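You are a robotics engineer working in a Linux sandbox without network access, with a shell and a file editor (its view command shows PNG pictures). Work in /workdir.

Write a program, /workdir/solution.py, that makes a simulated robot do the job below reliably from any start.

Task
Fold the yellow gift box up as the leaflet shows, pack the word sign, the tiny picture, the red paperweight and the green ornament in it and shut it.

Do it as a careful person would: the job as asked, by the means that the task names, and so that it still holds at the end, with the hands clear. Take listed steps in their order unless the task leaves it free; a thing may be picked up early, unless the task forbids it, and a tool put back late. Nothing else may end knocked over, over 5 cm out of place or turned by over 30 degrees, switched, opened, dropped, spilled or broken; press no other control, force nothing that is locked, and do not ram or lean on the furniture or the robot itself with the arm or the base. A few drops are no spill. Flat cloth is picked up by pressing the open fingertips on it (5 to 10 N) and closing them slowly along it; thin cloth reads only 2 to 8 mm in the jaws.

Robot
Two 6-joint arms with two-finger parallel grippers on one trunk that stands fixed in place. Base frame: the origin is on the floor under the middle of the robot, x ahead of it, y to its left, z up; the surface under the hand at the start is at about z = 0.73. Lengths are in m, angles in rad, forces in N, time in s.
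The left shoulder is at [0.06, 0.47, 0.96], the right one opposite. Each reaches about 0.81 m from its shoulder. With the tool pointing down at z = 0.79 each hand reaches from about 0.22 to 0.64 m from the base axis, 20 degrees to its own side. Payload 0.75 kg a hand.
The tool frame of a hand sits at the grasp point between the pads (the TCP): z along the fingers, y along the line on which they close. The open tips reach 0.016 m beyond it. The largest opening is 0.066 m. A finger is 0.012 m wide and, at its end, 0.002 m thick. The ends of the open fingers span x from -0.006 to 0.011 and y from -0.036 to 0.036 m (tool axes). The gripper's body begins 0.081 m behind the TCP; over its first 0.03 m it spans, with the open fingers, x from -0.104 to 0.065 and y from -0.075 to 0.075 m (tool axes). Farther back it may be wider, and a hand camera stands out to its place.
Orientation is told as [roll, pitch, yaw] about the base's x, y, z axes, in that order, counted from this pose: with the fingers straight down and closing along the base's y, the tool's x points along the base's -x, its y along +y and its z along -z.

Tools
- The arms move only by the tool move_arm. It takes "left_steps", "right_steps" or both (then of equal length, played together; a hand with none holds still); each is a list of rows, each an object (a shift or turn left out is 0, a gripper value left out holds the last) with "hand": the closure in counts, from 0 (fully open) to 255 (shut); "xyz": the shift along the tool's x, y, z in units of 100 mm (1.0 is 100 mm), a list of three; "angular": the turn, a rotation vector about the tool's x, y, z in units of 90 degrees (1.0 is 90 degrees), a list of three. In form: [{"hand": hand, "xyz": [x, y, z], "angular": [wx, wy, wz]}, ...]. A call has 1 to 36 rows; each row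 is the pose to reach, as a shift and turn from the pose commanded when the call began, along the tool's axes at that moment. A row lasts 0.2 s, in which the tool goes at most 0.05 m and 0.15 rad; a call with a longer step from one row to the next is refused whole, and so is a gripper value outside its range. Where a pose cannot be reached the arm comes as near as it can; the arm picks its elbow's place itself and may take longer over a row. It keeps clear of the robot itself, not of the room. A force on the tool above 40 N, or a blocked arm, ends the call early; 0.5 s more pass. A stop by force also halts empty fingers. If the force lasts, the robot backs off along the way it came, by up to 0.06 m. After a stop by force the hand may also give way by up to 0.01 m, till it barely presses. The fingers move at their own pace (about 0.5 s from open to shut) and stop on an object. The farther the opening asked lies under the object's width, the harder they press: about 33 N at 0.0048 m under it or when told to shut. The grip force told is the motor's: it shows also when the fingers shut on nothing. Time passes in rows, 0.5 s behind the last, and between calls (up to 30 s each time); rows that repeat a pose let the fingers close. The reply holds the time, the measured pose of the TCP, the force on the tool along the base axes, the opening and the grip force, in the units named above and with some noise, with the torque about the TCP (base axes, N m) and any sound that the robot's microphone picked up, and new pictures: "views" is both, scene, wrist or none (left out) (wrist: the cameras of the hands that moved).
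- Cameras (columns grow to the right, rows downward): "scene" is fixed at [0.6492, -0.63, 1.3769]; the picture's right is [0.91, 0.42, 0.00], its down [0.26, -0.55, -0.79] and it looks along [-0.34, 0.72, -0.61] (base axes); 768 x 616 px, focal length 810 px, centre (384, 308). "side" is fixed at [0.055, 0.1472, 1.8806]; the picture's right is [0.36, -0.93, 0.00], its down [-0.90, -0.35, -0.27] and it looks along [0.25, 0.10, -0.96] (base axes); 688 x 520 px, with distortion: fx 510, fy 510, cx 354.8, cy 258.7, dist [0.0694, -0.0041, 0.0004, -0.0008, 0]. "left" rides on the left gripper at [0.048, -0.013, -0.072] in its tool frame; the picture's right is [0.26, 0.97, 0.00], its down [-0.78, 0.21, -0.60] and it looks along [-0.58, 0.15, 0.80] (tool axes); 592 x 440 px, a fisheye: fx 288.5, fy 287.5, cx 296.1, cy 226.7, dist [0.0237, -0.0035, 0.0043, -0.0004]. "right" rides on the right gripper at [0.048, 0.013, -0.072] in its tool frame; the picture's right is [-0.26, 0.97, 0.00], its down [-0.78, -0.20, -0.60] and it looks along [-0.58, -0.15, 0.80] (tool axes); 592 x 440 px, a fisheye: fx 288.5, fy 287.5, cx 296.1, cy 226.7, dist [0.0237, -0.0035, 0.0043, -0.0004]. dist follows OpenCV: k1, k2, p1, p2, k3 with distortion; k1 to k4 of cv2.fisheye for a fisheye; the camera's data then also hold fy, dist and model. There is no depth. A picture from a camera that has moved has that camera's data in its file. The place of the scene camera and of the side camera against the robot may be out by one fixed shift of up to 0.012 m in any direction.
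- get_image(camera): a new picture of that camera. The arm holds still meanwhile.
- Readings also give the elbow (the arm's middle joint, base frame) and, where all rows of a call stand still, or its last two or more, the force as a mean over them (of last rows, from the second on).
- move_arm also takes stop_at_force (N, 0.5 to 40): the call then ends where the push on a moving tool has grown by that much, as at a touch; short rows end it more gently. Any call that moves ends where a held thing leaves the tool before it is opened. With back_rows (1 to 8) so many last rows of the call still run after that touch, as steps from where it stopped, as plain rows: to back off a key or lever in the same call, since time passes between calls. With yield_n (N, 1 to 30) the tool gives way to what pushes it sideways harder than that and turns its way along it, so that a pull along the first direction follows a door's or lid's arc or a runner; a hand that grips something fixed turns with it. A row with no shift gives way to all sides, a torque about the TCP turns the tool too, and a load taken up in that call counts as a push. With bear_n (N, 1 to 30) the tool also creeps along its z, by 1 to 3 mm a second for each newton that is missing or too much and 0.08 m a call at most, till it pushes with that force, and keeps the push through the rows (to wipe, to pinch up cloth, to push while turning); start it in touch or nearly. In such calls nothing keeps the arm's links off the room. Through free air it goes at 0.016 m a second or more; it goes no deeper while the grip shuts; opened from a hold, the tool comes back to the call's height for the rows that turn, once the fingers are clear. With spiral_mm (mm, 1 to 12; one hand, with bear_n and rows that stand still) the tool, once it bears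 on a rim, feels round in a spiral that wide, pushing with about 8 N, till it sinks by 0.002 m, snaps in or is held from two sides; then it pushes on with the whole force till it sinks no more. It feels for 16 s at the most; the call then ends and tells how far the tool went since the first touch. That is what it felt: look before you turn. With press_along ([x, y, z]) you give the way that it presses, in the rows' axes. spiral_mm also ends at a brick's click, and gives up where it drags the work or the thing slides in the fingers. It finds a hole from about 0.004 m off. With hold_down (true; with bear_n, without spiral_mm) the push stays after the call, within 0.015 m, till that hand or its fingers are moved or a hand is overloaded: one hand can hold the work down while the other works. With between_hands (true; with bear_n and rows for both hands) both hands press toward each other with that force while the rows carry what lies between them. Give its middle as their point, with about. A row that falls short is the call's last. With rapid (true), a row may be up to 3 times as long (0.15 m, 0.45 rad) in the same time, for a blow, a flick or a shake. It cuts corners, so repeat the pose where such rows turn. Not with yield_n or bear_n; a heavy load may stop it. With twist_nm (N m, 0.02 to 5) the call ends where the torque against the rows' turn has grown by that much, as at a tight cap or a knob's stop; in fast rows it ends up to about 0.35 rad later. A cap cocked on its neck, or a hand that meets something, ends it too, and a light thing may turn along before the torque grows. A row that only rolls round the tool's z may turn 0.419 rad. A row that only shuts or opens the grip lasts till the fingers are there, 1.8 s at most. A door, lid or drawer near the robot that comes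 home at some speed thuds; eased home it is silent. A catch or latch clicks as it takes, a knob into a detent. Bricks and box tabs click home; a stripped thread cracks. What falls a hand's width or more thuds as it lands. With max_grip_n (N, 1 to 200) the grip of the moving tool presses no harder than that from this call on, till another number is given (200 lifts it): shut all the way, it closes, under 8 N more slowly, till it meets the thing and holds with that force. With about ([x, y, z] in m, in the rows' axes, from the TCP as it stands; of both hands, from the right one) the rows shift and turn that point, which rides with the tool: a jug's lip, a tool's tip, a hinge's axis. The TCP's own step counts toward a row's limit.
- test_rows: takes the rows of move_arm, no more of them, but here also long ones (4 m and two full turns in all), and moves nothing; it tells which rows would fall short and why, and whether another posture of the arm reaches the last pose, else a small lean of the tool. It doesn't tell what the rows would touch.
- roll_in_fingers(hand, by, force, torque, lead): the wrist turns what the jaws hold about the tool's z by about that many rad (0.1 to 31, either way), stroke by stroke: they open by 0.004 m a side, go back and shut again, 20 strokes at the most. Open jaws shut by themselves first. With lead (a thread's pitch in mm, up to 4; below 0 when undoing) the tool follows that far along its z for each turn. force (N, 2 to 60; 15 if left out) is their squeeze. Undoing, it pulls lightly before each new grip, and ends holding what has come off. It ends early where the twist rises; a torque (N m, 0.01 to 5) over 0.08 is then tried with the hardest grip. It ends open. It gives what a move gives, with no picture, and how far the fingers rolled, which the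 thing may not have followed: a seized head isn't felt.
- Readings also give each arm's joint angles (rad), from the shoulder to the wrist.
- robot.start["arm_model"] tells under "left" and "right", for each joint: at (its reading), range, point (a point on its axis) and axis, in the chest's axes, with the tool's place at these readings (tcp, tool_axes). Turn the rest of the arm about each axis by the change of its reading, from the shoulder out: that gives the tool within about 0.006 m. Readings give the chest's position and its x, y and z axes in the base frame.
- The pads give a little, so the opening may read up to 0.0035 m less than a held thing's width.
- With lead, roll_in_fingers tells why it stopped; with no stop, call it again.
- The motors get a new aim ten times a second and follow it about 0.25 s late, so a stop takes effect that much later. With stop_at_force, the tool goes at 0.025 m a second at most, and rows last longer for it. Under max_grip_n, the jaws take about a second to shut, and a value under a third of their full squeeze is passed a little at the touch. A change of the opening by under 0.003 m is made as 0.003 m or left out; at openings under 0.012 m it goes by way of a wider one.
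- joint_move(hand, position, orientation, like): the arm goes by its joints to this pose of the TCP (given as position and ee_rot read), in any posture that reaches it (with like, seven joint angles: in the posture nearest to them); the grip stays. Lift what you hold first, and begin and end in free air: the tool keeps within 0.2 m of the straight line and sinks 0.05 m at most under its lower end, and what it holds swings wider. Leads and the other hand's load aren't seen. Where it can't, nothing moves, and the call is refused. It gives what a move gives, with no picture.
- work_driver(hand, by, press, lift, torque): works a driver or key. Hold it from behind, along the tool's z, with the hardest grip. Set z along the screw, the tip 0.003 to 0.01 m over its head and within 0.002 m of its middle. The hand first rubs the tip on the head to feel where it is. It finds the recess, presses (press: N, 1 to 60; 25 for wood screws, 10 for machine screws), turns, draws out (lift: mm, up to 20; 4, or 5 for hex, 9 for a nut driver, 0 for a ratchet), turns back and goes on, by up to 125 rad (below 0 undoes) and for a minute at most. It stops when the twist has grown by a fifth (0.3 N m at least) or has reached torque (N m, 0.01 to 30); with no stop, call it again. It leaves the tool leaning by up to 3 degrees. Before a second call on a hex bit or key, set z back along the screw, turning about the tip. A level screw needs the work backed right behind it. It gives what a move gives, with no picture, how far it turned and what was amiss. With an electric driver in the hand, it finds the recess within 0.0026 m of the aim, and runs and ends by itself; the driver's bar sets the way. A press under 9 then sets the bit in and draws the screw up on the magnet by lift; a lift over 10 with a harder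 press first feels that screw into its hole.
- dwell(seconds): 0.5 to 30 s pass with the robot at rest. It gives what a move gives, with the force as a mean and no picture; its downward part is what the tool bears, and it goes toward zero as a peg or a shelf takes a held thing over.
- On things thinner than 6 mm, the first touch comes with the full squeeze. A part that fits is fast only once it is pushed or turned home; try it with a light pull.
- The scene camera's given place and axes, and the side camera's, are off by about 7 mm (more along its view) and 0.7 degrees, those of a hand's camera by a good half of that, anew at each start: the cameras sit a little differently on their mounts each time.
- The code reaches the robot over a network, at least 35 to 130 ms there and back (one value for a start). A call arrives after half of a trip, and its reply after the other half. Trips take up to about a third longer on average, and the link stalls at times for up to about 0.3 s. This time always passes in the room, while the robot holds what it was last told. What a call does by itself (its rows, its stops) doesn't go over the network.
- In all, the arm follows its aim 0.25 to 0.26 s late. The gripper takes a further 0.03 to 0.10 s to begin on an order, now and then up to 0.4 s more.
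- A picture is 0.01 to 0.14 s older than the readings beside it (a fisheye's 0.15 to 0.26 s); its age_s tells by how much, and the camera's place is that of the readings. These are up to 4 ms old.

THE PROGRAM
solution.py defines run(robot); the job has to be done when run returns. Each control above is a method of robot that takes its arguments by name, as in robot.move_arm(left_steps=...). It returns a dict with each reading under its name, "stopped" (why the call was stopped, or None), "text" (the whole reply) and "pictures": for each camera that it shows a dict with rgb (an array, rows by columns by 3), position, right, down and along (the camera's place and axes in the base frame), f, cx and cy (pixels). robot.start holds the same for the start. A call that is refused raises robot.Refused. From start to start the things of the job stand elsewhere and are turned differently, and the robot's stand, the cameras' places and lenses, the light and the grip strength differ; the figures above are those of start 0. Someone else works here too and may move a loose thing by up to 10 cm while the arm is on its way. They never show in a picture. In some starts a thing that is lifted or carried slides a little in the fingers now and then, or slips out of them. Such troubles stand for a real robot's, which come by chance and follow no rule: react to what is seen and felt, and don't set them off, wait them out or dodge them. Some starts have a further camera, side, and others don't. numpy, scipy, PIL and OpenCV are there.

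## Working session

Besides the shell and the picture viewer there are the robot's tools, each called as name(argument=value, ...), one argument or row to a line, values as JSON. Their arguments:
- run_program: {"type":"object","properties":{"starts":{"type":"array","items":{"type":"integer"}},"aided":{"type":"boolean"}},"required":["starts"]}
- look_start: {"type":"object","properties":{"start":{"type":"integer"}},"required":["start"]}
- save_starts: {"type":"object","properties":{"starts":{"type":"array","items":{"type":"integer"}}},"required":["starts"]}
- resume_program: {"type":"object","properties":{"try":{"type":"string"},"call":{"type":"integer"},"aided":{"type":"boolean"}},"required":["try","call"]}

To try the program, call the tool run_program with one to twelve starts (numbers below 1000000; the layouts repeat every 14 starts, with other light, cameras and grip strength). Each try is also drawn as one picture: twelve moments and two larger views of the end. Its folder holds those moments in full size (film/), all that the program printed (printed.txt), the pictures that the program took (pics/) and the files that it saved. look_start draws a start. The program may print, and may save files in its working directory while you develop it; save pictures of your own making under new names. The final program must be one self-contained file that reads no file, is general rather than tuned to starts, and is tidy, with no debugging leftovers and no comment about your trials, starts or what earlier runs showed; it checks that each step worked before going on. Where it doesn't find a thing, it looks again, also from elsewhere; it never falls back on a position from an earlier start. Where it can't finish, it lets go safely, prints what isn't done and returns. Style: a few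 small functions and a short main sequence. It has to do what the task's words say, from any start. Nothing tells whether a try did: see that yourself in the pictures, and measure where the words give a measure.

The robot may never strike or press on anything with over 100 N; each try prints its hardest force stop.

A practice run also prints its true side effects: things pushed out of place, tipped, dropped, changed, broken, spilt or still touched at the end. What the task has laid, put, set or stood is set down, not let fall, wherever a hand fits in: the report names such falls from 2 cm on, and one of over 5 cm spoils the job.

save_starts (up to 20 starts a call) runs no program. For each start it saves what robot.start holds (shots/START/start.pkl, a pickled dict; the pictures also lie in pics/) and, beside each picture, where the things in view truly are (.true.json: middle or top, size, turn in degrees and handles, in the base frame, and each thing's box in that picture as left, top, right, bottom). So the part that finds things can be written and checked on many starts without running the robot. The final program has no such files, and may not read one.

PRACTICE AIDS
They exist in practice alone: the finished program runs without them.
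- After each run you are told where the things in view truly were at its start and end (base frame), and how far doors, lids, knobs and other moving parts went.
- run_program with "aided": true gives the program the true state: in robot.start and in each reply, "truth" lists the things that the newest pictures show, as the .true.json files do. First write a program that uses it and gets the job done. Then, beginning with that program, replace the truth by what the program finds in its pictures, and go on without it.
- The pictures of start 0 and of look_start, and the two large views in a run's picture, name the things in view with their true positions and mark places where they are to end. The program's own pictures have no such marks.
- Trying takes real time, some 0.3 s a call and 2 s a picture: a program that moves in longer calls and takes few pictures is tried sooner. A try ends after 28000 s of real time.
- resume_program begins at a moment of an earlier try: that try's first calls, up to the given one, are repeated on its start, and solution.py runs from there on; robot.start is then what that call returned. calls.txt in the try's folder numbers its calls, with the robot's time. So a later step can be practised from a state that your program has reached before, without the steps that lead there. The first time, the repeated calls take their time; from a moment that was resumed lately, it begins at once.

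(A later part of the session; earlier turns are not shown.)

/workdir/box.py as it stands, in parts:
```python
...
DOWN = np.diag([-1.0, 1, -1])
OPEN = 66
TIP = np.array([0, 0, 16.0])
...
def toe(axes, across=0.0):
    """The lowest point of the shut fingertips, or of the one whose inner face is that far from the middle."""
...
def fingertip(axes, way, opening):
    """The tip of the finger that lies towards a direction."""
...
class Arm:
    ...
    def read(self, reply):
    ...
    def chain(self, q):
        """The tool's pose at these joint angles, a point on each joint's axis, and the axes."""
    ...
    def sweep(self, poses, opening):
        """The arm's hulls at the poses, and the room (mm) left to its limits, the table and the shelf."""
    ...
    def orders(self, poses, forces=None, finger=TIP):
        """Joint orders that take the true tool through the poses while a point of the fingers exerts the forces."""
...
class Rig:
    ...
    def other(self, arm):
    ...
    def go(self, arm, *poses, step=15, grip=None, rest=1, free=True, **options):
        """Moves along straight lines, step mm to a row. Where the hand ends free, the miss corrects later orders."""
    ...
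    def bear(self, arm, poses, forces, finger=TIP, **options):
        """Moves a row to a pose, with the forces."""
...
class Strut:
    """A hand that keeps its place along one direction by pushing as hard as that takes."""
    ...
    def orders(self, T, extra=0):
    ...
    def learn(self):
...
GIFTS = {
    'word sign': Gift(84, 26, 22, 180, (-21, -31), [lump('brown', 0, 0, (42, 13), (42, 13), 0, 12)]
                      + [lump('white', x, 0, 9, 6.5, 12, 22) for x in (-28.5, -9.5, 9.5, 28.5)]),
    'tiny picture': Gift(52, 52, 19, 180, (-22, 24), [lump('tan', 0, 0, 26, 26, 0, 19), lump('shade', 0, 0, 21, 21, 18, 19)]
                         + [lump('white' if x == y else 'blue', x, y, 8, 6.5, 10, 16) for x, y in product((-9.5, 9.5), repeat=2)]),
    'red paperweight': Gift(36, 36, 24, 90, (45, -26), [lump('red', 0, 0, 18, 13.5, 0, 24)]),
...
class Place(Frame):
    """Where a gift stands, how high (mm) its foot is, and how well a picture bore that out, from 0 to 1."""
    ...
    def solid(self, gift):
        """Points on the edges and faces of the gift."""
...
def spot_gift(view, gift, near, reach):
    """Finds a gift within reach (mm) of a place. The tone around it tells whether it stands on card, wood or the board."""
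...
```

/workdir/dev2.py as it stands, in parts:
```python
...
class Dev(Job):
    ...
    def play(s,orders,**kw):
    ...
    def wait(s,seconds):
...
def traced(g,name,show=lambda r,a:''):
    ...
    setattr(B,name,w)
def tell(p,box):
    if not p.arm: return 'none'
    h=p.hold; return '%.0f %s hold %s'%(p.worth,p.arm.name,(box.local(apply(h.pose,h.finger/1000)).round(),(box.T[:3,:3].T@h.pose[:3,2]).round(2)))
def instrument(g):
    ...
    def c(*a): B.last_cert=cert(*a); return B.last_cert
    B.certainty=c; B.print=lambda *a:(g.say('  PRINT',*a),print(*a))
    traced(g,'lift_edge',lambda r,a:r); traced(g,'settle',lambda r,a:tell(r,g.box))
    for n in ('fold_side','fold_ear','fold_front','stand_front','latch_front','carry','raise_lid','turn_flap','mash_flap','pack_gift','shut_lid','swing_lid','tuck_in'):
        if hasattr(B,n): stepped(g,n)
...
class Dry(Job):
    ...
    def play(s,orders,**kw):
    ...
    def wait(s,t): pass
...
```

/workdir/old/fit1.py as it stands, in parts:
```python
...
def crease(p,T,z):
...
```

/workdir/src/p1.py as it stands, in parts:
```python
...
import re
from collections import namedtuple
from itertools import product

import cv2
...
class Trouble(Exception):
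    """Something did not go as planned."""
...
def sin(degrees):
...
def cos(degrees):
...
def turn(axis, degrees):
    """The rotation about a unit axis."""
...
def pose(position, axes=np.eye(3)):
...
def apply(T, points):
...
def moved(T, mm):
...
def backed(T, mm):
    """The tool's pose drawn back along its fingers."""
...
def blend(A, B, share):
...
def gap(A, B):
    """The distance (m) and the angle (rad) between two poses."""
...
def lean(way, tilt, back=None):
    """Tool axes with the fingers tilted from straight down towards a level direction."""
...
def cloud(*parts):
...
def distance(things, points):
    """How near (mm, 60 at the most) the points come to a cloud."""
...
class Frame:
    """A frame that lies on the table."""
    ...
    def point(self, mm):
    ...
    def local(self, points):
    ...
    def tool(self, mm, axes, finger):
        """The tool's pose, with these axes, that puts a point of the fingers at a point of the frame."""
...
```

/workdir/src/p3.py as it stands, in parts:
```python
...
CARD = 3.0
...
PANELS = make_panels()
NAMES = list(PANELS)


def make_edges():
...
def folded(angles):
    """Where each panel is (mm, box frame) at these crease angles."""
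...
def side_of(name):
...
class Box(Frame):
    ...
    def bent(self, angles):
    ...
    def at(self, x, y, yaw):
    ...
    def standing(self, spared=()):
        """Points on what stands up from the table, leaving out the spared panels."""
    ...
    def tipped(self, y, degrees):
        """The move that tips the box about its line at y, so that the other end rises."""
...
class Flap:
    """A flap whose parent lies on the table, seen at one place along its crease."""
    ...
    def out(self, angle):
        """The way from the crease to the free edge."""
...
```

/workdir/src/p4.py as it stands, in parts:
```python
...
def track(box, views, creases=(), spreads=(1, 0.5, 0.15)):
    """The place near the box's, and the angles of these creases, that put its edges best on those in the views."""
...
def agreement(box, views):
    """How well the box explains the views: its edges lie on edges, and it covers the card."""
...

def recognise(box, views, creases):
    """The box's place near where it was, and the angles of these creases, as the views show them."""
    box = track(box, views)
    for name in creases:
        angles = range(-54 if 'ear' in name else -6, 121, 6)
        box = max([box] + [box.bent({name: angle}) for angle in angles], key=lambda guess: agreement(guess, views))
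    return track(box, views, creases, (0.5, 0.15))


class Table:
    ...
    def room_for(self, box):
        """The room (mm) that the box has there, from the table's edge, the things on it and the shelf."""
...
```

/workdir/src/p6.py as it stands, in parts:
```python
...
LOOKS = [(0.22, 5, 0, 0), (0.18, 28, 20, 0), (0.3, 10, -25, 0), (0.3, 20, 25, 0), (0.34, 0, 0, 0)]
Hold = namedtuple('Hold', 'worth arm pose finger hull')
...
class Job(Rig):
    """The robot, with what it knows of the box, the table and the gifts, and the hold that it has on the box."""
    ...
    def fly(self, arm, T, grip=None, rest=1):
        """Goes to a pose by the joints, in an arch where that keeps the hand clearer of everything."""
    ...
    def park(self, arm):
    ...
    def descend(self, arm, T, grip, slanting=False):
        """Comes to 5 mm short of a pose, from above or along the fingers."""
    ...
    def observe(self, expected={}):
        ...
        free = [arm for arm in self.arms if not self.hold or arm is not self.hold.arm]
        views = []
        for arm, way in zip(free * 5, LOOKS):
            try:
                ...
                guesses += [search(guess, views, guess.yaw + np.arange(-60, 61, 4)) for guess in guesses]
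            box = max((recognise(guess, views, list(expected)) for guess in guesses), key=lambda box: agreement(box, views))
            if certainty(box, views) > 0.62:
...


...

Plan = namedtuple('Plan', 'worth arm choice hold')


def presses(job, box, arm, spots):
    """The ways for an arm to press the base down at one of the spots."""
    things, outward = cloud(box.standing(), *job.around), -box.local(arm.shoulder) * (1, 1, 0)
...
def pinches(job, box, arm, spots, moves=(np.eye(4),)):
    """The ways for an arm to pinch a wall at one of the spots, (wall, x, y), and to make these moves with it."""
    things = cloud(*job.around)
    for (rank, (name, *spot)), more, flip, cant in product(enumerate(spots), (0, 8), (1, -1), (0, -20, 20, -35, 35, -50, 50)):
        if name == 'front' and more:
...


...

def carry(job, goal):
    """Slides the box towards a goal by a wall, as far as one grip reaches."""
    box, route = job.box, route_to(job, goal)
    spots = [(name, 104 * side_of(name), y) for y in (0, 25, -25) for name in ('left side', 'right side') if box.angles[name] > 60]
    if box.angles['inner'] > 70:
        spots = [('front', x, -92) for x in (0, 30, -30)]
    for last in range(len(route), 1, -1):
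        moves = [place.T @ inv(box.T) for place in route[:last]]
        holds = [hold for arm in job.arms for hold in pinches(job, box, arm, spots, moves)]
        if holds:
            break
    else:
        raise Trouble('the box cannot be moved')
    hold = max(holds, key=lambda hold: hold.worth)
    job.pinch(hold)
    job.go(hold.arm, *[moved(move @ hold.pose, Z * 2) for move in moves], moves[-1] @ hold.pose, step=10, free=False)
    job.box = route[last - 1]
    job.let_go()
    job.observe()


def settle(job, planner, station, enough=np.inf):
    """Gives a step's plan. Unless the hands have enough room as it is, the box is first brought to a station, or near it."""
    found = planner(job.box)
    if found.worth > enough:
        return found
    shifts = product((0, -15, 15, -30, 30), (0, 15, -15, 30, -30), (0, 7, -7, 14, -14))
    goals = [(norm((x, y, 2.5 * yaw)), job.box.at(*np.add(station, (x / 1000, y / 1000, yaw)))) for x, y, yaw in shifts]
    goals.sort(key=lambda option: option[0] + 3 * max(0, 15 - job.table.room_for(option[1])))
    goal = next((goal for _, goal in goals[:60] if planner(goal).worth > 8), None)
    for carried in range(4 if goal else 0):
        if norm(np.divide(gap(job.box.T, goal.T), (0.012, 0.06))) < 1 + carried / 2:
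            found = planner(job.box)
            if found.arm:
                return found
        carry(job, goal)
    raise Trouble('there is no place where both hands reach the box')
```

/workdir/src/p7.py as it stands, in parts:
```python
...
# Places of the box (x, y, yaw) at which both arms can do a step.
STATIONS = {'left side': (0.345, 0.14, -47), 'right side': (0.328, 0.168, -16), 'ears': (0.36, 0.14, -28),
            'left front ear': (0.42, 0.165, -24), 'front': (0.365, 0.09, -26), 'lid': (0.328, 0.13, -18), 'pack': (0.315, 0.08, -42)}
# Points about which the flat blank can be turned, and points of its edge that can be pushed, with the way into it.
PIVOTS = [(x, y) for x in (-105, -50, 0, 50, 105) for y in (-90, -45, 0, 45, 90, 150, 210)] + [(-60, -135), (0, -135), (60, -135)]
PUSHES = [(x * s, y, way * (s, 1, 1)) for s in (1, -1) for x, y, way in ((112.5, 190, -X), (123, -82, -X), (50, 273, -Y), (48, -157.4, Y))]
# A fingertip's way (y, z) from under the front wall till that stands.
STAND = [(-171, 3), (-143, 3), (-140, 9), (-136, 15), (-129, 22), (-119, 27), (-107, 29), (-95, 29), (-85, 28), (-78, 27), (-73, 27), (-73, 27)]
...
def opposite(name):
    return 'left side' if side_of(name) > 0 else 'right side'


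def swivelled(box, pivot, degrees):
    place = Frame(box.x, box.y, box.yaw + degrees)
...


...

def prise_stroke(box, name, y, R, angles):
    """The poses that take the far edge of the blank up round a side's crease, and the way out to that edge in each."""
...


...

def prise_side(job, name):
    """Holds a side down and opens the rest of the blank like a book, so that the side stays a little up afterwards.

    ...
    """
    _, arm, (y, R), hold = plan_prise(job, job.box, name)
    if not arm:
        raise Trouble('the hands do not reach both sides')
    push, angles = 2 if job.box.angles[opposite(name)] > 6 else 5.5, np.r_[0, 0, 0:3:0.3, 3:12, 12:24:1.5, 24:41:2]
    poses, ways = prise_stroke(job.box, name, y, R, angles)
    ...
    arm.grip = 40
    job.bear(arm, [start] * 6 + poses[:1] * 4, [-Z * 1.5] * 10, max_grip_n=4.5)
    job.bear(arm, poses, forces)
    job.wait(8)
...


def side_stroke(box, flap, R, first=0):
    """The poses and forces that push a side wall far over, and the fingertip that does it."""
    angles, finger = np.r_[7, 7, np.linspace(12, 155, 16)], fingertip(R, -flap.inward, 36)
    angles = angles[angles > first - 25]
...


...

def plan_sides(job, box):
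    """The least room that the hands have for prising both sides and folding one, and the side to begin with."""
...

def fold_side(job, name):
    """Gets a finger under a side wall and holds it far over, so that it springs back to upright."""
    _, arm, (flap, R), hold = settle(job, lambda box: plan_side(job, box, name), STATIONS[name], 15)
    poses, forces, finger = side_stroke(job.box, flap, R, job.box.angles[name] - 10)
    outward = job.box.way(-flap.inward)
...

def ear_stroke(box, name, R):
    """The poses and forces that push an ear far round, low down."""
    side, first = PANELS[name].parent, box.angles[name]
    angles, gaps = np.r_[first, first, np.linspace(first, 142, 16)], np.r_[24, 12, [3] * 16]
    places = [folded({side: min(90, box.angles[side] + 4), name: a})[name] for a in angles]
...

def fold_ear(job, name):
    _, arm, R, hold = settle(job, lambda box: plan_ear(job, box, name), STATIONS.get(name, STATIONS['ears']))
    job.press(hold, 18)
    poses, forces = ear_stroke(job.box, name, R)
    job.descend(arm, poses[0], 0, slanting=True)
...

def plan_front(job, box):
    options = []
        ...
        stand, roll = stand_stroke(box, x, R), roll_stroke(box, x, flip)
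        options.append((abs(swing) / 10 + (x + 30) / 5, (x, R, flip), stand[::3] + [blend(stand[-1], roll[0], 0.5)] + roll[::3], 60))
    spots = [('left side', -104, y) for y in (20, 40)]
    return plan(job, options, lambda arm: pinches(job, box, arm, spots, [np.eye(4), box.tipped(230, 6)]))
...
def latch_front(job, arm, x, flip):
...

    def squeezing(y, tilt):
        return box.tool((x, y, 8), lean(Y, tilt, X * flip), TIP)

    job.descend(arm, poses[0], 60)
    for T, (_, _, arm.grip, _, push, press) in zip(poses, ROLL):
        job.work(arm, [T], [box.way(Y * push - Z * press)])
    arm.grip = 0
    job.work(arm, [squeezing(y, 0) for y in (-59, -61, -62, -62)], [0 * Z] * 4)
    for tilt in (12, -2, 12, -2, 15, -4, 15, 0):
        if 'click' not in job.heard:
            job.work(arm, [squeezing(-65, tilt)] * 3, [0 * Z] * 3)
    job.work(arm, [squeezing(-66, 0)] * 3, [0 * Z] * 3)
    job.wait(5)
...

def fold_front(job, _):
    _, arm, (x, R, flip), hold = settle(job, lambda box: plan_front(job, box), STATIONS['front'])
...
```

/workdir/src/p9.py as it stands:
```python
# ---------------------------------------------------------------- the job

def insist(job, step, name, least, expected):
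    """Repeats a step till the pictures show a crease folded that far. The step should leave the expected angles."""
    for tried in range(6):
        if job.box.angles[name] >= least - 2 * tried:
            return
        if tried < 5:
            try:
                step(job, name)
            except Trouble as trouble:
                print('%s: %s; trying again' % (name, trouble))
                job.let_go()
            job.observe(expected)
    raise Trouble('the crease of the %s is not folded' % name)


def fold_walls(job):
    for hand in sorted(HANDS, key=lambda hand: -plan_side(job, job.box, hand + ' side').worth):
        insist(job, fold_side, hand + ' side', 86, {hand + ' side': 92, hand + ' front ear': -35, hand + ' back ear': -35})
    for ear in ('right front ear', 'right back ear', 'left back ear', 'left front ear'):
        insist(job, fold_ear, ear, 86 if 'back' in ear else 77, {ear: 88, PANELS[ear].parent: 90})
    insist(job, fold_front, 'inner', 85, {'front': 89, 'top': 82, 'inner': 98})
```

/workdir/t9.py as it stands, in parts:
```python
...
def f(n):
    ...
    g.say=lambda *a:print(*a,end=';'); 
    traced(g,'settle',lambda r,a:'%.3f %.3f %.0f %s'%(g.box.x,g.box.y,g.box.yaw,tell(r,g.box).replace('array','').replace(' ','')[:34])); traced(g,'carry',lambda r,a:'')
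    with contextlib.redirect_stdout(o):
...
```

```bash
cd /workdir; python3 - <<'E'
s=open('src/p4.py').read()
s=s.replace('''def recognise(box, views, creases):
    """The box's place near where it was, and the angles of these creases, as the views show them."""
    box = track(box, views)
    for name in creases:
        angles = range(-54 if 'ear' in name else -6, 121, 6)
        box = max([box] + [box.bent({name: angle}) for angle in angles], key=lambda guess: agreement(guess, views))
    return track(box, views, creases, (0.5, 0.15))
''','''def recognise(box, views, spans):
    """The box's place near where it was, and the angles of some creases, each near a span, as the views show them."""
    box = track(box, views)
    for name, span in spans.items():
        angles = np.arange(min(span) - 20, max(span) + 21, 5)
        box = max([box] + [box.bent({name: angle}) for angle in angles], key=lambda guess: agreement(guess, views))
    return track(box, views, list(spans), (0.5, 0.15))
''')
open('src/p4.py','w').write(s)

s=open('src/p6.py').read()
s=s.replace('''        views = []
        for arm, way in zip(free * 5, LOOKS):''','''        views, spans = [], {name: (angle, self.box.angles[name]) for name, angle in expected.items()}
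        for arm, way in zip(free * 5, LOOKS):''')
s=s.replace("recognise(guess, views, list(expected))","recognise(guess, views, spans)")
s=s.replace('''    things = cloud(*job.around)
    for (rank, (name, *spot)), more''','''    things = cloud(box.standing(('left side', 'right side', 'front', 'top', 'inner', 'left front ear', 'right front ear')), *job.around)
    for (rank, (name, *spot)), more''')
a=s.index("def carry(")
s=s[:a]+'''def carry(job, goal):
    """Slides the box towards a goal by a wall, as far as one grip reaches."""
    box, route = job.box, route_to(job, goal)
    spots = [(name, 104 * side_of(name), y) for y in (0, 20, -20) for name in SIDES if box.angles[name] > 60]
    if box.angles['front'] > 75:
        spots = [('front', x, -92) for x in (0, 30, -30)]
    for last in range(len(route), 1, -1):
        moves = [place.T @ inv(box.T) for place in route[:last]]
        holds = [hold for arm in job.arms for hold in pinches(job, box, arm, spots, moves)]
        if holds:
            break
    else:
        raise Trouble('the box cannot be moved')
    hold = max(holds, key=lambda hold: hold.worth)
    job.pinch(hold)
    job.go(hold.arm, *[moved(move @ hold.pose, Z * 2) for move in moves], moves[-1] @ hold.pose, step=10, free=False)
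    job.box = route[last - 1]


def swivelled(box, pivot, degrees):
    place = Frame(box.x, box.y, box.yaw + degrees)
    return box.at(*(box.point((*pivot, 0)) - place.way((*pivot, 0)) / 1000)[:2], place.yaw)


def plan_swivel(job, goal):
    """The way to turn the flat blank about one fingertip, pushing an edge with another, that ends nearest a goal."""
    box = job.box
    routes = [(pivot, [swivelled(box, pivot, a) for a in np.linspace(0, angle, 13)])
              for pivot, angle in product(PIVOTS, np.r_[-50:-5:6, 8:51:6])]
    routes.sort(key=lambda option: norm(np.divide(gap(option[1][-1].T, goal.T), (0.1, 1))))
    for pivot, route in routes:
        if min(map(job.table.room_for, route[::3])) < min(8, job.table.room_for(box) - 3):
            continue
        options = []
        for (x, y, inward), tilt, flip in product(PUSHES, (7, 18), (1, -1)):
            R, lever = lean(inward, tilt, np.cross(inward, Z) * flip), np.cross((x - pivot[0], y - pivot[1], 0), inward)[2]
            tips = [(box, (x, y, 0) - inward * 8)] + [(place, (x, y, 0)) for place in route]
            poses = [place.tool(tip, R, fingertip(R, -inward, 56)) for place, tip in tips]
            if lever * np.sign(route[-1].yaw - box.yaw) > 120:
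                options.append((tilt / 4, (route, poses, inward), poses[::4] + poses[-1:], 56))
        found = plan(job, options, lambda arm: presses(job, box, arm, [pivot]))
        if found.worth > 8:
            return found
    raise Trouble('the flat box cannot be turned')


def swivel(job, goal):
    _, arm, (route, poses, inward), hold = plan_swivel(job, goal)
    job.press(hold, 10)
    job.descend(arm, poses[0], 56)
    job.go(arm, moved(poses[0], Z * 1.5), poses[0], step=2, free=False)
    job.bear(arm, poses[1:], [place.way(inward * 1.5 - Z / 2) for place in route])
    job.go(arm, moved(arm.pose, route[-1].way(Z * 3 - inward * 8)), step=4, free=False)
    job.rise(arm)
    job.box = route[-1]


def settle(job, planner, station, enough=np.inf):
    """Gives a step's plan. Unless the hands have enough room as it is, the box is first brought to a station, or near it."""
    shifts = product((0, -15, 15, -30, 30), (0, 15, -15, 30, -30), (0, 7, -7, 14, -14))
    goals = [(norm((x, y, 2.5 * yaw)), job.box.at(*np.add(station, (x / 1000, y / 1000, yaw)))) for x, y, yaw in shifts]
    goals.sort(key=lambda option: option[0] + 3 * max(0, 15 - job.table.room_for(option[1])))
    goal = next((goal for _, goal in goals[:60] if planner(goal).worth > 8), None)
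    for moves in range(5 if goal else 0):
        found, near = planner(job.box), norm(np.divide(gap(job.box.T, goal.T), (0.012, 0.06))) < 1 + moves / 2
        if found.worth > (0 if near else enough):
            return found
        (carry if max(job.box.angles[name] for name in SIDES) > 60 else swivel)(job, goal)
        job.let_go()
        job.observe()
    raise Trouble('there is no place where both hands reach the box')


'''
s=s.replace('''Plan = namedtuple('Plan', 'worth arm choice hold')
''','''Plan = namedtuple('Plan', 'worth arm choice hold')
# Points about which the flat blank can be turned, and points of its edge that can be pushed, with the way into it.
PIVOTS = [(x, y) for x in (-105, -50, 0, 50, 105) for y in (-90, -45, 0, 45, 90, 150, 210)] + [(-60, -135), (0, -135), (60, -135)]
PUSHES = [(x * s, y, way * (s, 1, 1)) for s in (1, -1) for x, y, way in ((112.5, 190, -X), (82, -138, -X), (50, 273, -Y), (48, -157.4, Y))]
''')
open('src/p6.py','w').write(s)
s=open('src/p3.py').read()
s=s.replace("NAMES = list(PANELS)\n","NAMES = list(PANELS)\nSIDES = 'right side', 'left side'\n")
open('src/p3.py','w').write(s)

s=open('src/p7.py').read()
a=s.index("def swivelled("); b=s.index("def prise_stroke("); s=s[:a]+s[b:]
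a=s.index("# Points about which"); b=s.index("# A fingertip's way (y, z)"); s=s[:a]+s[b:]
a=s.index("def plan_sides("); b=s.index("def fold_side("); s=s[:a]+s[b:]
a=s.index("STATIONS = "); b=s.index("# A fingertip's way (y, z)")
s=s[:a]+'''STATIONS = {'sides': (0.345, 0.11, -60), 'ears': (0.36, 0.14, -28), 'left front ear': (0.42, 0.165, -24),
            'front': (0.365, 0.085, -26), 'lid': (0.328, 0.13, -18), 'pack': (0.315, 0.08, -42)}
'''+s[b:]
s=s.replace("    return 'left side' if side_of(name) > 0 else 'right side'","    return SIDES[1 - SIDES.index(name)]")
s=s.replace('''    _, arm, (y, R), hold = plan_prise(job, job.box, name)
    if not arm:
        raise Trouble('the hands do not reach both sides')
''','''    _, arm, (y, R), hold = settle(job, lambda box: plan_prise(job, box, name), STATIONS['sides'], 17)
''')
s=s.replace("STATIONS[name], 15)","STATIONS['sides'], 17)")
s=s.replace("def prise_side(job, name):","def prise_side(job, name, tried):").replace("def fold_side(job, name):","def fold_side(job, name, tried):").replace("def fold_ear(job, name):","def fold_ear(job, name, tried):").replace("def fold_front(job, _):","def fold_front(job, name, tried):")
s=s.replace("def side_stroke(box, flap, R, first=0):","def side_stroke(box, flap, R, first=0, last=155):").replace("np.linspace(12, 155, 16)","np.linspace(12, last, 16)").replace("job.box.angles[name] - 10)","job.box.angles[name] - 10, 155 + 5 * tried)")
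s=s.replace("def ear_stroke(box, name, R):","def ear_stroke(box, name, R, last=145):").replace("np.linspace(first, 142, 16)","np.linspace(first, last, 16)").replace("ear_stroke(job.box, name, R)","ear_stroke(job.box, name, R, min(145 + 9 * tried, 165))")
s=s.replace("max_grip_n=4.5)\n    job.bear(arm, poses, forces)","max_grip_n=4.5 + (0, 1, -0.7, 2, 0)[tried])\n    job.bear(arm, poses, forces)")
s=s.replace("for y in (20, 40)]","for y in (20, 5)]")
s=s.replace('''def plan_front(job, box):''','''def squeezing(box, x, flip, y, tilt):
    return box.tool((x, y, 8), lean(Y, tilt, X * flip), TIP)


def plan_front(job, box):''')
s=s.replace('''        options.append((abs(swing) / 10 + (x + 30) / 5, (x, R, flip), stand[::3] + [blend(stand[-1], roll[0], 0.5)] + roll[::3], 60))''','''        poses = stand[::3] + [blend(stand[-1], roll[0], 0.5)] + roll[::3] + [squeezing(box, x, flip, -62, -4)]
        options.append((abs(swing) / 10 + (x + 30) / 5, (x, R, flip), poses, 60))''')
s=s.replace('''
    def squeezing(y, tilt):
        return box.tool((x, y, 8), lean(Y, tilt, X * flip), TIP)

''','')
s=s.replace("[squeezing(y, 0) for","[squeezing(box, x, flip, y, 0) for").replace("[squeezing(-65, tilt)]","[squeezing(box, x, flip, -65, tilt)]").replace("[squeezing(-66, 0)]","[squeezing(box, x, flip, -66, 0)]")
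open('src/p7.py','w').write(s)

open('src/p8.py','w').write('''# ---------------------------------------------------------------- folding the lid

def front_pinches(job, box, moves=(np.eye(4),)):
    return lambda arm: pinches(job, box, arm, [('front', x, -92) for x in (30, 0, 55)], moves)


def secure(job, planner, station):
    """Holds the box by its front wall at a station and looks again. Gives the other arm and what was chosen for it."""
    found = settle(job, planner, STATIONS[station])
    job.pinch(found.hold)
    job.weigh_down(12)
    job.observe({name: job.box.angles[name] for name in ('back', 'lid')})
    return found.arm, found.choice


def raise_stroke(box, R):
    arc = [(-125, 135, 2), (-98, 135, 2)] + [(-98 + a / 12, 135 - a / 10, a) for a in range(9, 109, 9)]
    return [box.tool((x, 70.6 + r * cos(a), r * sin(a)), R, toe(R)) for x, r, a in arc]


def plan_raise(job, box):
    options = []
    for swing, tilt, spin in product((-30, -50, -70), (45, 35), (0, 180)):
        R = lean(turn(Z, swing) @ X, tilt) @ turn(Z, spin)
        poses = raise_stroke(box, R)
        options.append((abs(swing + 30) / 10 + (45 - tilt) / 3 + spin / 90, R, poses[::3] + poses[-1:], 0))
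    return plan(job, options, front_pinches(job, box, [np.eye(4), box.tipped(-72, 17)]))


def raise_lid(job, name, tried):
    """Tips the box to get a finger under the lid, and swings the lid and the back wall up."""
    _, arm, R, hold = settle(job, lambda box: plan_raise(job, box), STATIONS['lid'])
    poses = raise_stroke(job.box, R)
    job.pinch(hold)
    job.go(hold.arm, job.box.tipped(-72, 17) @ hold.pose, step=5, free=False)
    job.descend(arm, poses[0], 0, slanting=True)
    job.go(arm, *poses[:2], step=5, free=False)
    job.go(hold.arm, hold.pose, step=5, free=False)
    job.weigh_down(12)
    job.go(arm, *poses[2:], free=False)
    job.wait(10)
    job.go(arm, *poses[-2:-7:-1], rest=0)
    job.go(arm, backed(poses[-6], 80))
    job.let_go()


def flap_stroke(box, name, cant, flip, lower):
    """The poses that turn a pinched flap of the lid over, while the lid is lowered by some degrees."""
    s = side_of(name)
    spot, into = ((103 * s, 210), (-s * sin(cant), -cos(cant), 0)) if s else ((0, 257), (sin(cant), -cos(cant), 0))
    return [astride(box.bent({name: a, 'back': box.angles['back'] - lower * min(a, 60) / 60}), name, spot, into, flip)
            for a in np.linspace(box.angles[name], 145 if s else 122, 16)]


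def plan_flap(job, box, name):
    options, cants = [], (0, 20, -20, 35) if name == 'tuck' else (30, 25, 35, 20, 45)
    for choice in product(cants, (1, -1), (0, -15, 15, 30)):
        poses = flap_stroke(box, name, *choice)
        options.append((abs(choice[0] - cants[0]) / 5 + abs(choice[2]) / 5, choice, [backed(poses[0], 60)] + poses[::3], 20))
    return plan(job, options, front_pinches(job, box))


def turn_flap(job, name, tried):
    arm, choice = secure(job, lambda box: plan_flap(job, box, name), 'lid')
    poses = flap_stroke(job.box, name, *choice)
    job.clamp(arm, poses[0], OPEN)
    job.go(arm, *poses[1:], free=False)
    job.wait(10)
    job.go(arm, *poses[-2:8:-1], free=False)
    job.let_go()


def mash_stroke(box, name, R, last=157):
    """The poses and forces that press the lid down by a standing wing's edge and then fold that wing far over."""
    flap, first, poses, forces = Flap(name, 190), box.angles[name], [], []
    steps = [(1, first, 25, 0), (1, first, 8, 0)] + [(share, first, 0, 1) for share in np.linspace(1, 0, 5)] + [(0, first, 0, 4)]
    steps += [(0, a, 0, np.interp(a, (100, 125, 160), (8, 3, 0))) for a in np.linspace(first, last, 13)]
    for share, a, lift, press in steps:
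        slope = max(148 - a, 0)
        radius = flap.length - 9 * cos(slope)
        tip = flap.under(a, radius) - flap.out(a + 90) * 9 * sin(slope) + Z * lift
        poses.append(box.tool(apply(folded({crease: share * box.angles[crease] for crease in ('back', 'lid')})['lid'], tip), R, toe(R)))
        forces.append(box.way(flap.out(a + 90) * min(150, 5 * (a - first)) / radius - flap.out(a) * press))
    return poses, forces


def plan_mash(job, box, name):
    options = []
    for tilt, swing, spin in product((38, 30), (0, 30, -30), (0, 90, -90, 180)):
        R = lean(turn(Z, swing) @ PANELS[name].way, tilt) @ turn(Z, spin)
        options.append((abs(tilt - 38) / 4 + abs(swing) / 8, R, mash_stroke(box, name, R)[0][::4], 0))
    return plan(job, options, front_pinches(job, box))


def mash_wing(job, name, tried):
    """Sharpens a wing's crease against the table, so that the wing clears the side wall."""
    arm, R = secure(job, lambda box: plan_mash(job, box, name), 'lid')
    poses, forces = mash_stroke(job.box, name, R, min(157 + 4 * tried, 168))
    job.descend(arm, poses[0], 0)
    job.bear(arm, poses, forces, toe(R))
    job.wait(10)
    job.go(arm, *poses[-3:7:-2], moved(poses[8], Z * 90), step=10)
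    job.let_go()


# ---------------------------------------------------------------- packing

def gripping(place, spin, pitch, roll, opening):
    """The tool's pose for a gift that stands at a place."""
    height = place.floor + 8 + max(0, opening / 2 * abs(sin(roll)) - 2)
    return place.tool((0, 0, height), turn(Z, spin) @ turn(X, roll) @ turn(Y, pitch) @ DOWN, TIP - Z * 5)


def plan_pack(job, name):
    """The arm, its poses for taking a gift and for setting it down, and the gift's place in the box."""
    gift, box, best = GIFTS[name], job.box, (0,)
    slot = Place(*box.point((*gift.slot, 0))[:2], box.yaw, CARD)
    things = cloud(box.standing(), *job.table.tall, *[place.solid(GIFTS[other]) for other, place in job.gifts.items() if other != name])

    def grips(arm, place, pitch, rolls, opening):
        for spin, roll in product(range(0, 360, max(gift.symmetry, 30)), rolls):
            T = gripping(place, spin, pitch, roll, opening)
            hulls, room = arm.sweep([T, moved(T, Z * 60)], opening)
            yield room if room < 0 else min(room, 20, 3 * distance(things, hulls)) - abs(roll) / 3, T

    for arm, pitch in product(job.arms, (0, 10, -10, 20, -20, 30, -30)):
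        take, put = (max(options, key=lambda option: option[0]) for options in (
            grips(arm, job.gifts[name], pitch, (0, 8, -8, 16, -16, 23, -23, 30, -30), min(gift.width + 22, OPEN)),
            grips(arm, slot, pitch, (0, 6, -6, 12, -12), gift.width + 7)))
        worth = min(take[0], put[0]) + (take[0] + put[0]) / 10 - abs(pitch) / 8
        if worth > best[0]:
            best = worth, arm, take[1], put[1], slot
    if not best[0]:
        raise Trouble('no hand can take the %s to the box' % name)
    return best[1:]


def find_gift(job, name, near):
    """Looks for a gift around a place; if it is not there, more widely and from elsewhere."""
    gift, arm = GIFTS[name], job.right
    for reach, way in zip((40, 130, 130, 220, 220), ((0.15, 20, 0, 0), (0.22, 15, 0, 0), (0.18, 25, 35, 0), (0.3, 10, -25, 0), (0.3, 20, 25, 0))):
        place = spot_gift(job.look(arm, near.point((0, 0, 20)), *way), gift, near, reach)
        if reach > 40 and place.score > 0.3:
            place = spot_gift(job.look(arm, place.point((0, 0, 20)), 0.15, *way[1:]), gift, place, 40)
        if place.score > 0.42:
            job.gifts[name] = place
            return
    raise Trouble('the %s is not to be seen' % name)


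def is_packed(job, name):
    """Whether a gift stands in the box, clear of where the lid's flaps come."""
    points = job.box.local(job.gifts[name].solid(GIFTS[name]))
    return (np.abs(points[:, :2] - (0, 3)) < (71, 59)).all()


def move_gift(job, name):
    """Takes a gift, after a last look from just above it, and sets it down in the box."""
    gift, place = GIFTS[name], job.gifts[name]
    arm, take, put, slot = plan_pack(job, name)
    job.park(job.other(arm))
    job.fly(arm, moved(take, Z * 65), gift.width + 22, rest=2)
    seen = spot_gift(job.snap(arm), gift, place, 20)
    if seen.score < 0.25 or gap(seen.T, place.T)[0] > 0.008:
        return
    job.go(arm, moved(take, Z * 20), moved(take, Z * 5), step=10)
    job.go(arm, take, step=3)
    job.go(arm, take, grip=0, rest=3, free=False)
    high, job.slipped = [moved(T, Z * (52 - foot.floor)) for T, foot in ((take, place), (put, slot))], False
    try:
        route = [arm.chain(q)[0] for q in np.linspace(*map(arm.joints, high), 9)]
        for T in [moved(T, Z * 1000 * (height - T[2, 3])) for T, height in zip(route, np.linspace(*high, 9)[:, 2, 3])]:
            if job.slipped or arm.opening < gift.width / 2:
                return
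            job.go(arm, T, step=20, rest=0, free=False)
            job.gifts[name] = Place(*T[:2, 3])
        job.go(arm, moved(put, Z * 20))
        job.go(arm, moved(put, Z), step=5)
        job.gifts[name] = slot
    finally:
        job.go(arm, moved(arm.pose, -Z), grip=gift.width + 9, rest=2, free=False)
        job.rise(arm, 80)


def pack(job):
    settle(job, lambda box: Plan(20, None, None, None), STATIONS['pack'])
    for name in GIFTS:
        find_gift(job, name, Place(*job.table.board.mean(0)[:2]))
    for name in list(GIFTS) * 2:
        for tried in range(6):
            find_gift(job, name, job.gifts[name])
            if is_packed(job, name):
                break
            if tried == 5:
                raise Trouble('the %s is not in the box' % name)
            move_gift(job, name)
    job.around = job.table.tall
    job.let_go()
    job.observe()


# ---------------------------------------------------------------- shutting

def swing_strokes(box, R):
    """The poses that get a fingertip under the lid's left edge, swing the lid up and over, and bring it half down."""
    def on_lid(back, lid, x, off):
        return apply(folded({'back': back, 'lid': lid})['lid'], (x, 215, -off))

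    back, lid = box.angles['back'], max(box.angles['lid'], -5)
    under = [on_lid(back, lid, x, 0) * (1, 1, 0) + Z * 3 for x in (-110, -68)]
    over = [on_lid(a, min(lid, 0), -68, np.interp(a, (20, 90), (14, 8))) for a in np.linspace(back + 10, 90, 8)]
    over += [on_lid(88, a, x, 0) for a, x in ((5, -55), (13, -42), (21, -35), (29, -35), (35, -35))]
    down = [(*over[-1][:2], z) for z in np.linspace(over[-1][2] - 5, 76, 7)]
    return [[box.tool(tip, R, toe(R)) for tip in part] for part in (under, over, down)]


def plan_swing(job, box):
    options = []
    for swing, tilt, spin in product((-20, -40, 0), (45, 35), (0, 180)):
        R = lean(turn(Z, swing) @ X, tilt) @ turn(Z, spin)
        options.append((abs(swing + 20) / 10 + (45 - tilt) / 3 + spin / 90, R, sum(swing_strokes(box, R), [])[::-2], 0))
    found = plan(job, options, lambda arm: [hold for hold in pinches(job, box, arm, [('front', 52, -97)])
                                            if -0.7 < box.way(X) @ hold.pose[:3, 2] < -0.5])
    return found._replace(worth=min(found.worth, plan_tuck(job, box).worth))


def swing_lid(job):
    """Swings the lid over. The hand at the front wall leaves before the lid reaches it; the other one stays on the lid."""
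    arm, R = secure(job, lambda box: plan_swing(job, box), 'pack')
    box, (_, holder, grip, _, _), (under, over, down) = job.box, job.hold, swing_strokes(job.box, R)
    job.descend(arm, under[0], 0)
    job.go(arm, *under, step=6, free=False)
    job.go(arm, *over[:8], free=False, rest=0)
    job.go(arm, *over[8:], step=8, free=False)
    job.wait(10)
    job.go(holder, grip, step=3, free=False)
    job.go(holder, grip, grip=20, rest=3, free=False)
    job.go(holder, backed(grip, 20), moved(backed(grip, 40), box.way(X * 60 + Z * 30)))
    job.go(arm, *down, step=8, free=False)
    job.box, job.hold = box.bent({'back': 89, 'lid': 62}), None


def straddle(box, x, cant, ajar, opening, tilt):
    """The tool's pose with one fingertip on the lid, which is some degrees ajar, and the other one before its tuck."""
    R = lean(Y, tilt, X) @ turn(Y, cant)
    return box.tool((x, 70.6 - 94 * cos(ajar), 43.5 + 94 * sin(ajar)), R, fingertip(R, Y, opening))


def plan_tuck(job, box):
    def props(arm):
        for tilt, swing, spin in product((35, 45), (0, 30, 50), (0, 180)):
            R = lean(turn(Z, swing) @ -Y, tilt) @ turn(Z, spin)
            T = box.tool((30, 77, 28), R, toe(R))
            hulls, room = arm.sweep([T, moved(T, box.way(Y * 15 + Z * 75))], 0)
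            if room > 3 and arm is job.left:
                yield Hold(min(room, 25) - swing / 10 - (tilt - 35) / 5, arm, T, toe(R), hulls[0])

    stages = (19, OPEN, 7), (19, 38, 7), (9, 38, 17), (0, 62, 10)
    return plan(job, [(abs(x - 35) / 15 + abs(cant - 15) / 5, (x, cant), [straddle(box, x, cant, *stage) for stage in stages], OPEN)
                      for x, cant in product((35, 20), (0, 10, 20))], props)


def tuck_in(job):
    """One finger lowers the lid and the other one bends the tuck back past the front wall, while the back wall is propped."""
    _, arm, choice, (_, other, prop, tip, _) = plan_tuck(job, job.box)
    job.fly(arm, moved(straddle(job.box, *choice, 19, OPEN, 7), Z * 75), OPEN, rest=2)
    before, box = job.box, track(job.box, [job.snap(arm)], ['lid'])
    job.box, prop, top = box, box.T @ inv(before.T) @ prop, straddle(box, *choice, 19, OPEN, 7)
    job.go(arm, moved(top, Z * 30))
    job.go(arm, top, step=5, free=False)
    job.rise(other)
    behind = moved(prop, box.way(Y * 15))
    job.descend(other, behind, 0)
    job.go(other, behind, prop, step=5, free=False)
    push, stay = Strut(arm, TIP, box.way(Y)), Strut(other, tip, box.way(-Y))
    for ajar, arm.grip, tilt, press, share in TUCK:
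        push.force, stay.force = push.force * share, stay.force * share
        job.play({arm: push.orders(straddle(box, *choice, ajar, arm.grip, tilt), -Z * press), other: stay.orders(prop)})
        push.learn()
        stay.learn()
    poses = [straddle(box, *choice, ajar, 62, 10) for ajar in (7, 5, 3, 1, 0, 0, 0)]
    job.bear(arm, poses, [-Z * f for f in (4, 5, 6, 8, 10, 12, 12)], fingertip(top[:3, :3], box.way(Y), 62))
    job.wait(15)
    job.go(other, behind, step=8, free=False)
    job.rise(other)
    job.park(other)
    job.rise(arm)


def shut_lid(job, name, tried):
    swing_lid(job)
    tuck_in(job)
    job.let_go()
    job.wait(20)


''')
s=open('src/p8.py').read()
s=s.replace('''# ---------------------------------------------------------------- shutting
''','''# ---------------------------------------------------------------- shutting

# The stages of tucking in: the lid's angle ajar, the opening, the tilt, the press, and the share of the push that is kept.
TUCK = ([(19, opening, 7, 1, 1) for opening in (58, 53, 48, 44, 41, 38, 38)] + [(ajar, 38, 26 - ajar, 2, 1) for ajar in (16, 13, 11, 9, 9)]
        + [(9, 42, 15, 4, 0.6), (9, 47, 13.5, 4, 0.3), (9, 54, 12, 4, 0), (9, 62, 10, 4, 0)])

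''')
open('src/p8.py','w').write(s)
open('src/p9.py','w').write('''# ---------------------------------------------------------------- the job

def insist(job, step, name, least, expected, tries=5):
    """Repeats a step till the pictures show a crease folded that far. The step should leave the expected angles."""
    for tried in range(tries + 1):
        if job.box.angles[name] >= least * (1 - 0.025 * tried):
            return
        if tried < tries:
            try:
                step(job, name, tried)
            except Trouble as trouble:
                print('%s: %s; trying again' % (name, trouble))
                job.let_go()
            job.observe(expected)
    raise Trouble('the crease of the %s is not folded' % name)


def fold_sides(job):
    for name in SIDES:
        insist(job, prise_side, name, 9, {name: 15})
    for name in sorted(SIDES, key=lambda name: -plan_side(job, job.box, name).worth):
        insist(job, fold_side, name, 87, {name: 93, name.replace('side', 'front ear'): -18, name.replace('side', 'back ear'): -18})


def fold_ears(job):
    for name in ('right front ear', 'right back ear', 'left back ear', 'left front ear'):
        insist(job, fold_ear, name, 86 if 'back' in name else 77, {name: 88, PANELS[name].parent: 86})


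def fold_front_wall(job):
    insist(job, fold_front, 'front', 80, {'front': 89, 'top': 80, 'inner': 99})
    job.box = job.box.bent({'front': 89, 'top': 80, 'inner': 99})


def fold_lid(job):
    insist(job, raise_lid, 'back', 33, {'back': 47, 'lid': 11})
    for name, least in (('left wing', 65), ('right wing', 65), ('tuck', 58)):
        insist(job, turn_flap, name, least, {'back': job.box.angles['back'], 'lid': job.box.angles['lid'], name: least + 15})
    for name in ('left wing', 'right wing'):
        insist(job, mash_wing, name, 89, {'back': 12, 'lid': 0, name: 97})


def shut(job):
    insist(job, shut_lid, 'lid', 85, {'back': 87, 'lid': 92, 'tuck': 86}, tries=1)


def run(robot):
    job, steps = Job(robot), [Job.survey, fold_sides, fold_ears, fold_front_wall, fold_lid, pack, shut]
    try:
        while steps:
            steps[0](job)
            steps.pop(0)
    except Trouble as trouble:
        print('Not done: %s (%s).' % (', '.join(step.__name__.replace('_', ' ') for step in steps), trouble))
        with suppress(Trouble):
            job.let_go()
''')
s=open('src/p1.py').read()
s=s.replace("from collections import namedtuple\n","from collections import namedtuple\nfrom contextlib import suppress\n")
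open('src/p1.py','w').write(s)
s=open('dev2.py').read()
s=s.replace("traced(g,'lift_edge',lambda r,a:r); ","")
s=s.replace("('fold_side','fold_ear'","('swivel','prise_side','mash_wing','move_gift','fold_side','fold_ear'")
s=s.replace("'%.0f %s hold %s'%(p.worth,p.arm.name,(box.local(apply(h.pose,h.finger/1000)).round(),(box.T[:3,:3].T@h.pose[:3,2]).round(2)))","'%.0f %s %s hold %s %s'%(p.worth,p.arm.name,brief(p.choice),box.local(apply(h.pose,h.finger/1000))[:2].round(),(box.T[:3,:3].T@h.pose[:3,2]).round(1))")
s=s.replace("def tell(p,box):","""def brief(c):
    if isinstance(c,np.ndarray): return str(c[:,2].round(1))+'x%+.0f'%c[2,0] if c.shape==(3,3) else ''
    if isinstance(c,tuple): return ','.join(map(brief,c))
    if isinstance(c,Flap): return 'y%.0f'%c.crease[1]
    return str(c) if isinstance(c,(int,float)) else ''
def tell(p,box):""")
open('dev2.py','w').write(s)
s=open('t9.py').read()
s=s.replace("[:34]","").replace("traced(g,'carry',lambda r,a:'')","traced(g,'carry',lambda r,a:''); traced(g,'swivel',lambda r,a:'')")
open('t9.py','w').write(s)
E
python3 build.py; OMP_NUM_THREADS=1 python3 t9.py "fold_sides(g)" "[0,2,3,4,5,6,7,8,9,10,11,13]"
```

```text
0:   swivel ; 0.347 0.104 -55 29left0,[0.10.-1.]x+0hold[102.0.][-0.10.2-1.]; 0.347 0.104 -55 25right-25,[-0.50.2-0.9]x+0hold[-102.-25.][0.4-0.2-0.9]; 0.347 0.104 -55 26righty-30,[-0.40.-0.9]x+0hold[-10.0.][0.5-0.3-0.8]; 0.347 0.104 -55 24lefty30,[0.60.-0.8]x+0hold[10.-20.][-0.40.2-0.9]; calls 112 near 30 t 14
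2:   swivel ; 0.345 0.117 -55 28left0,[0.10.-1.]x+0hold[102.0.][-0.20.4-0.9]; 0.345 0.117 -55 25right-25,[-0.50.2-0.9]x+0hold[-102.-25.][0.4-0.2-0.9]; 0.345 0.117 -55 26righty-30,[-0.40.-0.9]x+0hold[-10.-0.][0.6-0.3-0.8]; 0.345 0.117 -55 24lefty30,[0.60.-0.8]x+0hold[10.-20.][-0.40.2-0.9]; calls 112 near 32 t 10
3:   swivel ; 0.349 0.115 -56 28left0,[0.10.-1.]x+0hold[102.0.][-0.20.4-0.9]; 0.349 0.115 -56 22right0,[-0.50.2-0.9]x+0hold[-102.0.][0.20.-1.]; 0.349 0.115 -56 26righty-30,[-0.40.-0.9]x+0hold[-10.0.][0.6-0.3-0.8]; 0.349 0.115 -56 24lefty30,[0.60.-0.8]x+0hold[10.-20.][-0.40.2-0.9]; calls 112 near 32 t 14
4:   swivel ; 0.348 0.115 -59 28left0,[0.10.-1.]x+0hold[102.0.][-0.10.1-1.]; 0.348 0.115 -59 28right0,[-0.50.-0.9]x+0hold[-102.0.][0.20.-1.]; 0.348 0.115 -59 26righty-30,[-0.40.-0.9]x+0hold[-10.0.][0.6-0.3-0.8]; 0.348 0.115 -59 25lefty30,[0.60.-0.8]x+0hold[35.0.][-0.20.4-0.9]; calls 112 near 31 t 12
5:  0.327 -0.025 -89 29left0,[0.10.-1.]x+0hold[102.-0.][-0.10.1-1.];  swivel ;  swivel ;  swivel ; 0.326 0.002 -97 23right0,[-0.5-0.2-0.9]x+0hold[-102.0.][0.10.1-1.]; 0.326 0.002 -97 26lefty10,[0.60.-0.8]x+0hold[35.0.][-0.40.2-0.9]; 0.326 0.002 -97 24righty-30,[-0.60.-0.8]x+0hold[-35.20.][0.10.2-1.]; calls 156 near 22 t 34
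6:   swivel ; 0.346 0.118 -59 28left0,[0.10.-1.]x+0hold[102.0.][-0.10.1-1.]; 0.346 0.118 -59 23right0,[-0.50.-0.9]x+0hold[-102.0.][0.20.-1.]; 0.346 0.118 -59 26righty-30,[-0.40.-0.9]x+0hold[-10.0.][0.6-0.3-0.8]; 0.346 0.118 -59 25lefty30,[0.60.-0.8]x+0hold[35.-0.][-0.20.4-0.9]; calls 112 near 31 t 12
7:  0.356 0.200 -56 25left0,[0.10.-1.]x+0hold[102.0.][-0.30.5-0.8]; 0.356 0.200 -56 24right-50,[-0.60.3-0.8]x+0hold[-102.-50.][0.4-0.5-0.8];  swivel ; 0.350 0.154 -82 26lefty10,[0.60.-0.8]x+0hold[10.0.][-0.50.4-0.8]; 0.350 0.154 -82 24righty-30,[-0.60.-0.8]x+0hold[-10.20.][0.3-0.2-0.9]; calls 112 near 33 t 12
8:  0.379 0.158 -84 28left0,[0.10.-1.]x+0hold[102.-0.][-0.40.2-0.9]; 0.379 0.158 -84 29right0,[-0.50.-0.9]x+0hold[-102.0.][0.10.1-1.]; 0.379 0.158 -84 26righty-10,[-0.60.-0.8]x+0hold[-10.0.][0.60.-0.8];  carry ; 0.345 0.110 -60 25lefty30,[0.60.-0.8]x+0hold[35.-0.][-0.20.4-0.9]; calls 102 near 31 t 10
9:   swivel ; 0.372 0.094 -65 29left0,[0.10.-1.]x+0hold[102.-0.][-0.10.1-1.]; 0.372 0.094 -65 24right-50,[-0.60.3-0.8]x+0hold[-102.-50.][0.20.-1.]; 0.372 0.094 -65 26righty-30,[-0.40.-0.9]x+0hold[-10.-0.][0.6-0.2-0.8]; 0.372 0.094 -65 25lefty30,[0.60.-0.8]x+0hold[35.-0.][-0.20.3-0.9]; calls 112 near 32 t 10
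10:  0.386 0.079 -34 28left0,[0.10.-1.]x+0hold[102.0.][-0.0.4-0.9];  swivel ; 0.349 0.115 -54 26right0,[-0.60.3-0.8]x+0hold[-102.0.][0.20.-1.]; 0.349 0.115 -54 25lefty30,[0.60.-0.8]x+0hold[10.0.][-0.30.6-0.8]; 0.349 0.115 -54 22righty-10,[-0.50.2-0.8]x+0hold[-10.0.][0.2-0.6-0.8]; calls 112 near 29 t 14
11:  0.379 0.066 -59 29left0,[0.10.-1.]x+0hold[102.0.][-0.10.2-1.];  swivel ; 0.360 0.089 -67 28right-50,[-0.50.-0.9]x+0hold[-102.-50.][0.20.-1.]; 0.360 0.089 -67 26righty-30,[-0.40.-0.9]x+0hold[-10.0.][0.6-0.2-0.8]; 0.360 0.089 -67 25lefty30,[0.60.-0.8]x+0hold[10.0.][-0.40.1-0.9]; calls 112 near 33 t 15
13:  0.364 0.205 -74 27left0,[0.10.-1.]x+0hold[102.0.][-0.50.4-0.8]; 0.364 0.205 -74 26right0,[-0.60.3-0.8]x+0hold[-102.0.][0.10.1-1.]; 0.364 0.205 -74 17righty-30,[-0.50.2-0.8]x+0hold[-35.0.][0.10.1-1.];  carry ; 0.345 0.110 -60 25lefty30,[0.60.-0.8]x+0hold[35.-0.][-0.20.4-0.9]; calls 102 near 26 t 11
```

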